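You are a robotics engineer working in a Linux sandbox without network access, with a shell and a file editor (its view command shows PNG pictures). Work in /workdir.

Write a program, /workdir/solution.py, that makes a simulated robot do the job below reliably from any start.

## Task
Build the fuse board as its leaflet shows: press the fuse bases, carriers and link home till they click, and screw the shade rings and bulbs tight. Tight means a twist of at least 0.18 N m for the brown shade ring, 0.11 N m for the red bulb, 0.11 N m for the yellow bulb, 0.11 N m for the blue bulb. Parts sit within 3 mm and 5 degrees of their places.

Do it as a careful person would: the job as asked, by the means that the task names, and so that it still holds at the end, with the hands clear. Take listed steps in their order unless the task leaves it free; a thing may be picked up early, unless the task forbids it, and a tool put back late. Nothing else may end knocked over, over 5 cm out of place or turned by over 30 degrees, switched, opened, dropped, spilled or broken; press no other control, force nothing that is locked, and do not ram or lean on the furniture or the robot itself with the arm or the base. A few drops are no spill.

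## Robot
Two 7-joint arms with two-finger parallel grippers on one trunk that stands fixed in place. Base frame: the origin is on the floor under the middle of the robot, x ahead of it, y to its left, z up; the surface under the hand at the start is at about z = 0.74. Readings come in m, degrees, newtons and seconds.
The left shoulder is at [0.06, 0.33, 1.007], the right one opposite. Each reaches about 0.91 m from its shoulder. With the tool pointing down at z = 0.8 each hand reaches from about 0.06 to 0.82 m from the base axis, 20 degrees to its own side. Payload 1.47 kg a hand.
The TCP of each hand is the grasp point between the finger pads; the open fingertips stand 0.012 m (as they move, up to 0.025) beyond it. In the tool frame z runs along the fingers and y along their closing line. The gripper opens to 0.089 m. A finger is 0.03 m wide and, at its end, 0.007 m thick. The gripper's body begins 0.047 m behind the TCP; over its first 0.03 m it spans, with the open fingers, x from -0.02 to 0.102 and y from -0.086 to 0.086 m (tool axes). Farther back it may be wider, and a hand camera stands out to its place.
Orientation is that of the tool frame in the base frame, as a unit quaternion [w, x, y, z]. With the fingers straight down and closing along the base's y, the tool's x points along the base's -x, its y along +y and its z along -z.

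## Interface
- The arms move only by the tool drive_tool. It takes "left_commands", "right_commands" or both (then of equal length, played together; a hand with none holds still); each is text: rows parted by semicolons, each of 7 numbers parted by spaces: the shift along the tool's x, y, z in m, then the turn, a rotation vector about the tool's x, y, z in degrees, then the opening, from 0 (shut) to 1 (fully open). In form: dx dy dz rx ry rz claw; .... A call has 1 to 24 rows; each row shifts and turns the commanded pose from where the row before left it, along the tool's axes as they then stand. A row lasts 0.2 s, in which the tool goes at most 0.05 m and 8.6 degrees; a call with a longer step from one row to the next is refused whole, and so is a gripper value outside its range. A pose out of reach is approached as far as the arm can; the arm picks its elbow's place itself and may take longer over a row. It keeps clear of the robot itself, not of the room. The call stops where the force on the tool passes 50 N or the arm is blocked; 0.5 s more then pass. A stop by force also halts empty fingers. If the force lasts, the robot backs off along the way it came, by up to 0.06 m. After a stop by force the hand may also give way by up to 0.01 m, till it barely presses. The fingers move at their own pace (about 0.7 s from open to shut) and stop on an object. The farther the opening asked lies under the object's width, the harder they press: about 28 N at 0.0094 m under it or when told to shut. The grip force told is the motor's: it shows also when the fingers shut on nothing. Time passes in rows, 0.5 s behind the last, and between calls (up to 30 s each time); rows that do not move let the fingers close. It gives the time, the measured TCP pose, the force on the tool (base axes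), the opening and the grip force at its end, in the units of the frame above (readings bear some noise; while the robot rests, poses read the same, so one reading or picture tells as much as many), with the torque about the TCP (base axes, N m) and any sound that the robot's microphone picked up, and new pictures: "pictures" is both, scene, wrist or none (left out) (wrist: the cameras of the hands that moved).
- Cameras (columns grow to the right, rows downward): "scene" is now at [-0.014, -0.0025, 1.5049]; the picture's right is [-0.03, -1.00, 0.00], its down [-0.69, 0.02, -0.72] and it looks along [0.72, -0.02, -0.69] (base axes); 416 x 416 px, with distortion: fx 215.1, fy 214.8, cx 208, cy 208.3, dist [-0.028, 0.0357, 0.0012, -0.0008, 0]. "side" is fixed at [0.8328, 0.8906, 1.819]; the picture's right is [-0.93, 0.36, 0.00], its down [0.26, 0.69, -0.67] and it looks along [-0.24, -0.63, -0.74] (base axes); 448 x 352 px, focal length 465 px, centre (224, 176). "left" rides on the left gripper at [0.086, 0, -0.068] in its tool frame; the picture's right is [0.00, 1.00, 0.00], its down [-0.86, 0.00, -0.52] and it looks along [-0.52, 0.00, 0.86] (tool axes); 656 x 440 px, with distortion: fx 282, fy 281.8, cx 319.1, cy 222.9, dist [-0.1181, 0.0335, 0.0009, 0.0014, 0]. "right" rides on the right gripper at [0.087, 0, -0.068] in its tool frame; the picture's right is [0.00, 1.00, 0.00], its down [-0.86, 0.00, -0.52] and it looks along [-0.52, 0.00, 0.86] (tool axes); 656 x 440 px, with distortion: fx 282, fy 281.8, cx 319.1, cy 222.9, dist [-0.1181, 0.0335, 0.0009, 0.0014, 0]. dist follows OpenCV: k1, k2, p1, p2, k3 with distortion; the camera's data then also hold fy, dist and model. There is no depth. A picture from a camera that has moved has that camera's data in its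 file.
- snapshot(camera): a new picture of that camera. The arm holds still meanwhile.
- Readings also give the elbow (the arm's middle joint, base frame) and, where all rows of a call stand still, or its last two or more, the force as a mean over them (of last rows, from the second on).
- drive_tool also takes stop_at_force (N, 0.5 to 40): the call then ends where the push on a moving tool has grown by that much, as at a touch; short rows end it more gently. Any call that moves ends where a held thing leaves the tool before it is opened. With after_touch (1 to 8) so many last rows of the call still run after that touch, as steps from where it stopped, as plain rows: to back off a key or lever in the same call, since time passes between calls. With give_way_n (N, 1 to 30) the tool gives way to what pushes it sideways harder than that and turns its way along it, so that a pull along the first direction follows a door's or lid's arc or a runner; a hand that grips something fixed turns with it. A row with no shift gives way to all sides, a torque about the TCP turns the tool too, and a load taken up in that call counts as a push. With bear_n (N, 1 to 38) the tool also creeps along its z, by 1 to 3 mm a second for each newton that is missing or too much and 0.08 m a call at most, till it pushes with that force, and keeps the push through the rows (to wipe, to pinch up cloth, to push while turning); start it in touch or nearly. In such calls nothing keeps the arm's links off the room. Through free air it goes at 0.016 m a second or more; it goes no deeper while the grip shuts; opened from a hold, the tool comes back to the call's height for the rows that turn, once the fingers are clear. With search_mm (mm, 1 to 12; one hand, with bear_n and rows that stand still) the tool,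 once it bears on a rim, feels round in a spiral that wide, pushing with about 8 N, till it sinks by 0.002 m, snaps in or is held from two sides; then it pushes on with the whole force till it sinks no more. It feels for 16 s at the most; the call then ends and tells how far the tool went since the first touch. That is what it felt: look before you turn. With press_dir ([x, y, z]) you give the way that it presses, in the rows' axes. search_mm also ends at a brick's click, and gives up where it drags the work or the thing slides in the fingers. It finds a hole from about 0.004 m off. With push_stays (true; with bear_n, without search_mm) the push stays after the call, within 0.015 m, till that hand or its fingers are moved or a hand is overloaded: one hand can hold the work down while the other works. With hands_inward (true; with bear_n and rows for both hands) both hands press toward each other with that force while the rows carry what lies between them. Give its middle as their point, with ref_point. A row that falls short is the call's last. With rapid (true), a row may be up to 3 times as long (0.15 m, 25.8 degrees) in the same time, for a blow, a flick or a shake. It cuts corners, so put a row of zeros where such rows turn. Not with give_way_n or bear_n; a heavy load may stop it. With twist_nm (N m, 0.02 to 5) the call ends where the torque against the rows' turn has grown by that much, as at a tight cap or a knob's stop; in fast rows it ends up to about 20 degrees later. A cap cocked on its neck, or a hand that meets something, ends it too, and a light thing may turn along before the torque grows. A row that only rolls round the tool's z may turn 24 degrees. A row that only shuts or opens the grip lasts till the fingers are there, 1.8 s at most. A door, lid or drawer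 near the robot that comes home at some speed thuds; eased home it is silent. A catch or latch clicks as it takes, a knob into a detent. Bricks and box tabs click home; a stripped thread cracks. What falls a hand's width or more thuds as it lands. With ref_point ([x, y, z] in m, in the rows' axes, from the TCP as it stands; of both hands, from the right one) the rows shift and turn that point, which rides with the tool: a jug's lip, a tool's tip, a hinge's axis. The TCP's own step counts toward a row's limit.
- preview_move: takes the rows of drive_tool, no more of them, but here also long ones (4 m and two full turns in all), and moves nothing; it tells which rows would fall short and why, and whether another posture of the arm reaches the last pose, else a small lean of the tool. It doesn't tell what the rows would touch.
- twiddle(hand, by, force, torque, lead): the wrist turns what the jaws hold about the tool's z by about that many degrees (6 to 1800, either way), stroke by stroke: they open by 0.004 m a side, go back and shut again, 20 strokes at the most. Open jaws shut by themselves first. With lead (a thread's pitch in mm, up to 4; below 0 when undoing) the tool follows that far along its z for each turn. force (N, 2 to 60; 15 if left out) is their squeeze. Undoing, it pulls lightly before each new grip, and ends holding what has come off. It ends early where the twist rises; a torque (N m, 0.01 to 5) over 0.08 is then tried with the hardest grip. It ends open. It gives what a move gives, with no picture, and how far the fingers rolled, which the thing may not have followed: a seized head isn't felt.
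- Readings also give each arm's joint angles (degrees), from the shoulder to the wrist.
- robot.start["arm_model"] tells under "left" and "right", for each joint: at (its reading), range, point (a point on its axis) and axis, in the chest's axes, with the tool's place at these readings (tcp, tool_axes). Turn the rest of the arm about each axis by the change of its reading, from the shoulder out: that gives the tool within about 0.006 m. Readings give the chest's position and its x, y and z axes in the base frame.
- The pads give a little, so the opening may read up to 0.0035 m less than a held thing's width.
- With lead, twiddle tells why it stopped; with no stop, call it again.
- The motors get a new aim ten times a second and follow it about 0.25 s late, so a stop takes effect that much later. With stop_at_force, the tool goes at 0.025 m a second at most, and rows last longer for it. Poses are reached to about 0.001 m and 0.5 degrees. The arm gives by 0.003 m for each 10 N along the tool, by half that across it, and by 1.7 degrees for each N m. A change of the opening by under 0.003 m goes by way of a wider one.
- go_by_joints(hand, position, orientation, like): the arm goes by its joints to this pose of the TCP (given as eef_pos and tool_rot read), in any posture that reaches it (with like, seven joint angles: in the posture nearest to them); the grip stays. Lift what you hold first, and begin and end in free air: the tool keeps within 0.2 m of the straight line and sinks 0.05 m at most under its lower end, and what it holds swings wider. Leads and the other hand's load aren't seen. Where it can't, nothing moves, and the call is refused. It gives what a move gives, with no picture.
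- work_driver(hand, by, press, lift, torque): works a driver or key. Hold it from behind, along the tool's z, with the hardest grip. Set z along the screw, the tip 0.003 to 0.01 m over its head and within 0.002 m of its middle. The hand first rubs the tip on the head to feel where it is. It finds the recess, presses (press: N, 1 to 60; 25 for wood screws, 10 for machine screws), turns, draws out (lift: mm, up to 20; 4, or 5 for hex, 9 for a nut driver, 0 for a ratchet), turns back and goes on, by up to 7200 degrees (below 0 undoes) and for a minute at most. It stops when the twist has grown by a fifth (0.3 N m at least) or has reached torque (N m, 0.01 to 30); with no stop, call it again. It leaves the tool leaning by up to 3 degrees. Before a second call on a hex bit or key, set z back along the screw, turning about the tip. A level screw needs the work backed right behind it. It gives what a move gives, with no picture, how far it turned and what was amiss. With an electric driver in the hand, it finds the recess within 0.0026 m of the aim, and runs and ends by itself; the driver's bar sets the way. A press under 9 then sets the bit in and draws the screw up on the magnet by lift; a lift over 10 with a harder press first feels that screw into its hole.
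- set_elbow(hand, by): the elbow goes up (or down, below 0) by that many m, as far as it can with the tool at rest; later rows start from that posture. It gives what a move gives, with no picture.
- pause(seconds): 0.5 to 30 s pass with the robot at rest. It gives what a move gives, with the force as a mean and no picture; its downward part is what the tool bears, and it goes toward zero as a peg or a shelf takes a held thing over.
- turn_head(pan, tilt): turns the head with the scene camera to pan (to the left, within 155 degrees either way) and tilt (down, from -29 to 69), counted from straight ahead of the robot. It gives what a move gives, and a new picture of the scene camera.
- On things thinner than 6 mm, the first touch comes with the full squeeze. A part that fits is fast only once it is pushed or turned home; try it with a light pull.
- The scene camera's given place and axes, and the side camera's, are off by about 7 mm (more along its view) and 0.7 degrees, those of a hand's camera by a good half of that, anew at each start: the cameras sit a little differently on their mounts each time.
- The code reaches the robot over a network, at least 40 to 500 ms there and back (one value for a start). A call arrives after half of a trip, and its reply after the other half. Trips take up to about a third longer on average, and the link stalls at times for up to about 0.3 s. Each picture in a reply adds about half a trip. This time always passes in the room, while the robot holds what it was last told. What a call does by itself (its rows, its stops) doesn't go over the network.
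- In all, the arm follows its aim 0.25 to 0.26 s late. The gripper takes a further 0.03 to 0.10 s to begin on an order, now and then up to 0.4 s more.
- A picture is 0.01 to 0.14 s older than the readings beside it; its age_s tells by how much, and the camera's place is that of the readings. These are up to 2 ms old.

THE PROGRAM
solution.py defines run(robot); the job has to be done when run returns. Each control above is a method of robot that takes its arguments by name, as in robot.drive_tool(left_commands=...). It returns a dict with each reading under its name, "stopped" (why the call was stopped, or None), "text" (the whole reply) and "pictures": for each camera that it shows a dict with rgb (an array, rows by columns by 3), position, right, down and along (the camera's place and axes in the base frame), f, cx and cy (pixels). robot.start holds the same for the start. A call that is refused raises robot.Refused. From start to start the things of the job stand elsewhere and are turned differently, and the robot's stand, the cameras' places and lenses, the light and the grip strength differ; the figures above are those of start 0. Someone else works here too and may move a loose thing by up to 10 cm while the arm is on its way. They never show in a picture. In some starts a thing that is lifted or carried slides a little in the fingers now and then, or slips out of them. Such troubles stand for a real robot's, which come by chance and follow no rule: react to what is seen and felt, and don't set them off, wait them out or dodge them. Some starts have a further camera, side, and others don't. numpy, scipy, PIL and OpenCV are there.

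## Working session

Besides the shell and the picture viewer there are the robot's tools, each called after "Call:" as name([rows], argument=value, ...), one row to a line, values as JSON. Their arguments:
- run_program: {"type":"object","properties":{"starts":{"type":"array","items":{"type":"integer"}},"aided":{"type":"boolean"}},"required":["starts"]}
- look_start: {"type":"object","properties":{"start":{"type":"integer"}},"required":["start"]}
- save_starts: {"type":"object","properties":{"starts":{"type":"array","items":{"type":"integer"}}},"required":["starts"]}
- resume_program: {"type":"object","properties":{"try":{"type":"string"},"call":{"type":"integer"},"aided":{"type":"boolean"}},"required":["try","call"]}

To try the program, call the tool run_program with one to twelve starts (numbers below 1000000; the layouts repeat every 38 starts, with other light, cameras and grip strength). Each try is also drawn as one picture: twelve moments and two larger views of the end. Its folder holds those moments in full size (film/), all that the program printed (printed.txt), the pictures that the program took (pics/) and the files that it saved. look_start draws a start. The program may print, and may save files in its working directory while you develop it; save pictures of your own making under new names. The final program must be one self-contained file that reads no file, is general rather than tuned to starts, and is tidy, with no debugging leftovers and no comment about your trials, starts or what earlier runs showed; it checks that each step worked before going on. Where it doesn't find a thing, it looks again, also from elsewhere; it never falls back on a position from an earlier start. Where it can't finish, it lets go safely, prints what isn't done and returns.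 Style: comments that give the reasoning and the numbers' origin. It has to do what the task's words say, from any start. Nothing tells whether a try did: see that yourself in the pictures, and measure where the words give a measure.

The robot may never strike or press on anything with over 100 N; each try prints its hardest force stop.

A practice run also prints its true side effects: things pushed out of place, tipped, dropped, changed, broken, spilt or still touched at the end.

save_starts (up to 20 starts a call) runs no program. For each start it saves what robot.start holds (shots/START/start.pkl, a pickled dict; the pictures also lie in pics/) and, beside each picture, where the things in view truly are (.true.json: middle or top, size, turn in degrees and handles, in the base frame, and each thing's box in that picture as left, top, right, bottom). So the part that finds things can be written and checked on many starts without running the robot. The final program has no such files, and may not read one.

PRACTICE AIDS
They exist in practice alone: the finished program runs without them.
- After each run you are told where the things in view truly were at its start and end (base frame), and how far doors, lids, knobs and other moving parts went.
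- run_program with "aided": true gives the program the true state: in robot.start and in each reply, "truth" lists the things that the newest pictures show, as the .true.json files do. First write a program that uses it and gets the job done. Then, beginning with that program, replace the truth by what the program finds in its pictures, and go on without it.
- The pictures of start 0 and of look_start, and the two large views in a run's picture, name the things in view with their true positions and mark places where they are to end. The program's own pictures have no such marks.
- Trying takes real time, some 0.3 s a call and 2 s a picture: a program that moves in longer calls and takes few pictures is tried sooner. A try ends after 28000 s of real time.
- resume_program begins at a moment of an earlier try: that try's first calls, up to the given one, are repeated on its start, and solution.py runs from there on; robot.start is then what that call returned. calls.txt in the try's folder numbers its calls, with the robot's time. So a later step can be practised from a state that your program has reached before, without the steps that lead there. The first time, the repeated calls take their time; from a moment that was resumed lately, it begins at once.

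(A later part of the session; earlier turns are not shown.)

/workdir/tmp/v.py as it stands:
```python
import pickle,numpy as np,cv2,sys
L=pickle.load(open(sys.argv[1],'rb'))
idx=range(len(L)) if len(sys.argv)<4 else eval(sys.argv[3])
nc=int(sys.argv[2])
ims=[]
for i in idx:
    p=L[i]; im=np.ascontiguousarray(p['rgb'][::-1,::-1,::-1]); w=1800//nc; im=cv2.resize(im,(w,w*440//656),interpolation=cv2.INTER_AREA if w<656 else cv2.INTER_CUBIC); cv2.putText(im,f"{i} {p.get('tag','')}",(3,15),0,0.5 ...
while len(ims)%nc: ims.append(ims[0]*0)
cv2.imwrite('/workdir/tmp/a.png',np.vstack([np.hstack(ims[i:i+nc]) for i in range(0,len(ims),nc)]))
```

```bash
cd /workdir; d=$(ls -d runs/* | tail -1); echo $d; grep -v "joints allow" $d/printed.txt | cut -c1-200; tail -1 $d/calls.txt; python3 tmp/v.py $d/log.pkl 4
```

```text
runs/007_start0
at base [541.  322.8 787.9] F [-0.4, 0.0, 0.0] T [0.01, -0.01, 0.02] gap 0.054 0.1
gripped [541.  322.5 788.1] F [0.4, -0.3, 0.6] T [0.0, -0.02, 0.0] gap 0.0399 28.3
dz 13.6 [588.9 110.3 831.4] F [-0.7, -0.5, -1.7] T [-0.03, -0.01, 0.01] gap 0.0399 27.9
dz 11.6 [588.3 110.6 829.4] F [-0.2, 0.5, -1.4] T [0.0, 0.01, 0.0] gap 0.0399 27.4
dz 11.5 [588.1 110.6 829.3] F [-0.5, -0.6, -0.7] T [0.0, 0.0, -0.01] gap 0.0399 27.7
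dz 10.4 [588.1 110.8 828.2] F [1.4, 0.6, -2.6] T [0.01, 0.01, -0.02] gap 0.0399 27.8
dz 9.3 [588.  110.5 827.1] F [0.8, 0.4, -1.2] T [-0.02, 0.01, -0.01] gap 0.0399 27.9
dz 9.0 [588.4 110.5 826.8] F [-1.5, -0.2, -0.7] T [0.03, 0.0, -0.01] gap 0.0399 27.9
dz 8.6 [588.2 110.4 826.4] F [-2.1, 0.1, 1.4] T [-0.01, 0.0, 0.02] gap 0.0399 27.9
dz 8.2 [588. 110. 826.] F [-2.7, 0.4, 3.5] T [0.02, -0.04, -0.02] gap 0.0399 27.6
dz 8.0 [587.9 109.9 825.8] F [-5.0, 0.9, 5.2] T [0.02, 0.05, 0.02] gap 0.0399 28.2
dz 4.3 [587.7 110.4 822.1] F [-2.5, 0.8, -1.8] T [0.01, 0.09, 0.02] gap 0.0399 27.6
dz 4.3 [587.7 110.4 822.1] F [-2.5, 2.3, -0.2] T [0.04, 0.12, 0.0] gap 0.0399 27.3
dz 3.2 [587.8 110.3 821. ] F [-2.9, 0.9, 0.6] T [0.03, 0.11, -0.02] gap 0.0399 27.5
dz 2.6 [587.9 110.1 820.4] F [-3.6, 0.7, 0.2] T [0.01, 0.12, 0.01] gap 0.0399 28.2
dz 1.6 [587.9 109.9 819.4] F [-3.4, 1.5, 1.8] T [0.06, 0.11, 0.01] gap 0.0399 27.8
dz 1.5 [588.  109.9 819.3] F [-4.8, 1.6, 3.6] T [0.06, 0.16, -0.04] gap 0.0399 27.9
dz 1.5 [588.  109.9 819.3] F [-6.5, 2.1, 5.1] T [0.1, 0.18, -0.05] gap 0.0399 27.4
dz 1.3 [587.9 110.  819.1] F [-4.8, 0.6, 5.2] T [0.02, 0.19, -0.04] gap 0.0399 27.7
dz 0.4 [587.3 110.1 818.2] F [-8.1, 2.3, 7.0] T [0.15, -0.06, -0.01] gap 0.0399 27.8
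dz 0.4 [587.4 110.1 818.2] F [-9.1, 3.5, 8.6] T [0.17, 0.05, 0.01] gap 0.0399 28.2
dz 0.4 [587.4 110.1 818.2] F [-8.4, 3.6, 10.4] T [0.18, 0.06, -0.02] gap 0.0399 28.1
[([0.588, 0.11, 0.797], -90.0, 0)]
[[-0.9   0.39  0.21]
 [ 0.38  0.92 -0.09]
 [-0.22  0.   -0.97]]
at carrier [647.9 270.9 792.6] F [-0.2, -0.2, 0.0] T [0.02, 0.01, 0.03] gap 0.0654 0.0
gripped [647.6 271.4 794.3] F [1.9, 2.6, 2.8] T [-0.05, -0.04, 0.1] gap 0.054 27.4
dz 15.1 [587.5 104.9 861.4] F [-0.5, 0.0, -0.8] T [0.01, -0.04, 0.06] gap 0.053 27.6
dz 14.1 [587.3 105.1 860.4] F [0.2, 0.4, -1.4] T [0.01, 0.01, -0.01] gap 0.053 28.0
dz 13.9 [587.4 105.2 860.2] F [-0.1, 0.1, -0.6] T [0.02, 0.01, 0.0] gap 0.053 27.5
dz 12.2 [587.4 105.3 858.5] F [1.0, 0.3, -0.8] T [0.01, 0.01, 0.0] gap 0.053 27.5
dz 11.7 [587.4 105.1 858. ] F [0.0, 0.3, -0.7] T [0.0, 0.0, 0.0] gap 0.053 27.7
dz 11.6 [587.5 105.1 857.9] F [0.2, 0.4, 1.1] T [0.01, 0.14, 0.01] gap 0.053 27.3
dz 11.6 [587.5 105.  857.9] F [-0.2, 1.3, 2.6] T [0.05, 0.09, -0.02] gap 0.053 27.5
dz 11.6 [587.6 104.9 857.9] F [-1.5, 0.8, 4.2] T [0.08, 0.14, 0.0] gap 0.053 27.5
dz 11.5 [587.7 104.9 857.8] F [-0.9, 1.1, 6.3] T [0.06, 0.21, 0.0] gap 0.053 27.6
dz 11.5 [587.7 104.8 857.8] F [-0.6, 0.8, 8.0] T [0.16, 0.21, -0.04] gap 0.053 27.7
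dz 11.5 [587.8 104.7 857.8] F [-2.8, 1.2, 10.3] T [0.14, 0.26, 0.02] gap 0.053 27.9
dz 11.5 [587.9 104.8 857.8] F [-2.6, 0.1, 11.1] T [0.06, 0.42, -0.02] gap 0.053 27.7
dz 11.1 [588.2 104.9 857.4] F [-3.6, 2.2, 12.7] T [0.16, 0.44, -0.02] gap 0.053 27.5
dz 11.1 [588.3 104.8 857.4] F [-2.1, 1.4, 13.2] T [0.2, 0.46, -0.03] gap 0.053 27.7
dz 4.5 [587.5 103.7 850.8] F [0.4, -2.3, 3.0] T [-0.07, 0.02, -0.04] gap 0.053 28.0
dz 4.5 [587.5 103.7 850.8] F [-1.4, -1.1, 6.0] T [-0.02, 0.05, -0.03] gap 0.053 27.6
dz 4.3 [587.6 103.7 850.6] F [-1.8, -0.2, 6.8] T [-0.04, 0.06, 0.0] gap 0.053 27.6
dz 3.7 [587.8 103.8 850. ] F [-1.3, -1.0, 7.8] T [0.01, 0.07, -0.03] gap 0.053 27.0
dz 3.5 [587.9 103.8 849.8] F [-2.2, -0.2, 8.2] T [-0.01, 0.12, 0.01] gap 0.053 27.4
dz 2.0 [588.6 103.6 848.3] F [-1.6, -1.1, 8.5] T [-0.03, 0.07, -0.03] gap 0.053 27.5
dz 1.5 [588.3 103.6 847.8] F [-1.2, -1.2, 7.4] T [-0.03, 0.04, -0.08] gap 0.053 27.2
dz 1.1 [588.4 103.7 847.4] F [-0.1, -1.4, 9.7] T [-0.02, 0.1, -0.04] gap 0.053 27.4
[([0.589, 0.11, 0.821], 90.0, 1)]
dome gripped [ 548.6 -210.   777.9] F [1.1, -0.2, 0.0] T [0.0, 0.02, 0.03] gap 0.0569 27.8
dz 43.0 [686.5  22.2 851.4] F [0.0, -0.2, -0.8] T [0.01, 0.03, 0.0] gap 0.0569 28.0
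dz 39.6 [686.6  22.2 848. ] F [-0.4, 0.2, -0.2] T [0.02, 0.01, -0.01] gap 0.0569 28.0
dz 37.3 [686.9  22.3 845.7] F [0.2, 0.8, 0.0] T [0.01, -0.01, 0.0] gap 0.0569 27.3
dz 34.7 [687.3  22.3 843.1] F [-0.6, 0.5, -0.4] T [0.0, 0.02, 0.0] gap 0.0569 28.5
dz 30.8 [687.   22.6 839.2] F [0.0, -0.2, 0.2] T [0.02, -0.05, -0.01] gap 0.0569 27.7
dz 28.1 [687.3  22.6 836.5] F [-0.3, 0.8, -0.6] T [0.02, 0.0, -0.01] gap 0.0569 28.3
dz 24.7 [687.4  22.7 833.1] F [0.6, -0.3, -0.4] T [0.03, 0.0, -0.01] gap 0.0569 28.3
dz 22.0 [687.4  22.9 830.4] F [2.2, 0.7, 0.8] T [0.03, -0.01, -0.01] gap 0.0569 27.7
dz 18.4 [687.5  22.9 826.8] F [-0.1, 0.6, -0.8] T [-0.03, -0.02, 0.01] gap 0.0569 28.1
dz 15.6 [687.5  22.7 824. ] F [0.7, 0.8, 0.3] T [0.0, 0.02, 0.02] gap 0.0569 28.5
dz 12.8 [687.5  22.6 821.2] F [-0.3, 0.0, -0.3] T [0.0, 0.03, 0.0] gap 0.0569 27.8
dz 9.1 [687.6  22.9 817.5] F [0.6, -1.0, -0.3] T [-0.01, -0.02, -0.02] gap 0.0569 27.9
dz 7.1 [687.6  22.8 815.5] F [-0.3, -0.1, -0.7] T [0.03, 0.0, 0.05] gap 0.0569 27.6
dz 3.8 [688.1  22.8 812.2] F [1.1, 1.0, 0.3] T [0.04, -0.01, 0.03] gap 0.0569 27.6
dz 1.3 [687.9  23.1 809.7] F [1.1, -0.1, 0.0] T [0.03, 0.0, -0.03] gap 0.0569 28.3
dz -0.9 [687.8  22.4 807.5] F [3.3, 1.2, 1.2] T [0.0, 0.02, 0.04] gap 0.0569 28.1
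dz -0.9 [687.8  22.4 807.5] F [0.8, 0.7, 4.3] T [-0.02, 0.1, -0.01] gap 0.0569 28.1
dz -0.9 [689.   23.  807.5] F [-1.5, 0.0, 7.8] T [-0.1, 0.09, 0.01] gap 0.0569 28.2
[([0.688, 0.023, 0.794], 151.0, 0), ([0.62, -0.446, 0.752], 136.0, 0), ([0.466, -0.328, 0.758], -65.0, 13)]
ring gripped [ 616.2 -225.9  777. ] F [0.3, 0.3, 0.3] T [0.01, -0.01, -0.01] gap 0.05 28.1
dz 46.0 [686.5  22.7 853.6] F [0.1, -0.9, -0.5] T [0.01, -0.01, 0.0] gap 0.05 27.1
dz 44.8 [686.2  22.7 852.4] F [0.3, 0.6, -0.1] T [0.0, 0.05, -0.01] gap 0.05 27.6
dz 44.1 [686.4  22.9 851.7] F [-0.1, 0.2, -0.5] T [-0.02, -0.03, -0.03] gap 0.05 27.7
dz 43.3 [685.5  22.7 850.9] F [0.6, 0.0, 1.1] T [-0.04, 0.01, -0.04] gap 0.05 27.7
dz 42.2 [686.5  22.8 849.8] F [0.2, -0.4, 0.9] T [0.03, -0.03, 0.01] gap 0.05 27.8
dz 41.1 [686.4  22.8 848.7] F [-0.2, 0.3, 0.1] T [-0.04, 0.01, 0.03] gap 0.05 27.7
dz 39.8 [686.3  22.8 847.4] F [0.2, 0.0, -0.1] T [-0.02, -0.01, -0.02] gap 0.05 27.9
dz 39.2 [686.7  22.8 846.8] F [-0.2, 1.0, -1.0] T [0.0, -0.01, -0.01] gap 0.05 28.3
dz 38.5 [686.8  23.1 846.1] F [0.5, 0.0, 0.9] T [0.03, -0.05, 0.01] gap 0.05 28.2
dz 38.5 [686.6  23.1 846.1] F [1.9, -0.4, 2.1] T [0.01, -0.09, -0.04] gap 0.05 28.1
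dz 35.8 [687.2  22.9 843.4] F [4.4, 1.0, 0.6] T [-0.01, -0.1, -0.01] gap 0.05 27.7
dz 35.7 [687.2  22.9 843.3] F [4.0, 1.0, 0.5] T [0.07, -0.06, -0.03] gap 0.05 28.0
dz 34.5 [686.9  23.  842.1] F [3.6, 0.2, 2.0] T [0.02, -0.08, 0.03] gap 0.05 27.6
dz 33.9 [687.1  23.1 841.5] F [2.7, 1.1, 1.2] T [0.02, -0.11, -0.01] gap 0.05 28.1
dz 32.0 [687.3  23.  839.6] F [4.3, 0.9, 0.8] T [0.04, -0.07, -0.01] gap 0.05 28.5
dz 30.7 [687.   22.8 838.3] F [3.9, 1.5, 0.2] T [0.03, -0.05, 0.02] gap 0.05 27.6
dz 30.7 [687.   22.8 838.3] F [5.4, 1.6, -0.2] T [-0.03, -0.06, -0.01] gap 0.05 27.3
dz 30.7 [686.9  22.8 838.3] F [3.7, 2.1, 0.7] T [-0.1, -0.07, 0.01] gap 0.05 27.5
dz 30.7 [686.8  22.8 838.3] F [3.6, 1.2, 3.6] T [-0.11, 0.0, -0.02] gap 0.05 27.6
dz 30.7 [686.8  22.8 838.3] F [3.4, 0.4, 4.5] T [-0.25, 0.04, -0.05] gap 0.05 27.6
dz 30.6 [686.7  22.9 838.2] F [3.4, 2.1, 4.9] T [-0.42, -0.05, -0.01] gap 0.05 28.1
dz 30.6 [686.7  22.9 838.2] F [2.7, 0.8, 5.9] T [-0.33, -0.09, 0.02] gap 0.05 27.5
dz 30.6 [686.7  22.9 838.2] F [-1.6, -1.4, 7.7] T [-0.22, -0.03, 0.01] gap 0.05 27.8
turn dz 29.8 [687.   23.3 837.4] F [1.6, 2.4, 6.4] T [0.04, 0.0, 0.02] gap 0.05 27.9
turn dz 29.4 [687.7  23.3 837. ] F [-2.7, -1.5, 7.0] T [-0.12, -0.16, 0.0] gap 0.05 28.2
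turn dz 28.9 [687.8  22.9 836.5] F [4.3, 1.2, 7.0] T [-0.18, -0.01, 0.03] gap 0.05 28.2
turn dz 28.2 [687.4  22.6 835.8] F [0.0, -1.3, 7.1] T [-0.06, -0.04, 0.02] gap 0.05 27.3
turn dz 27.7 [686.9  22.5 835.3] F [1.4, -0.7, 8.5] T [-0.04, 0.02, 0.05] gap 0.05 27.6
157 173.7 s drive_tool
```

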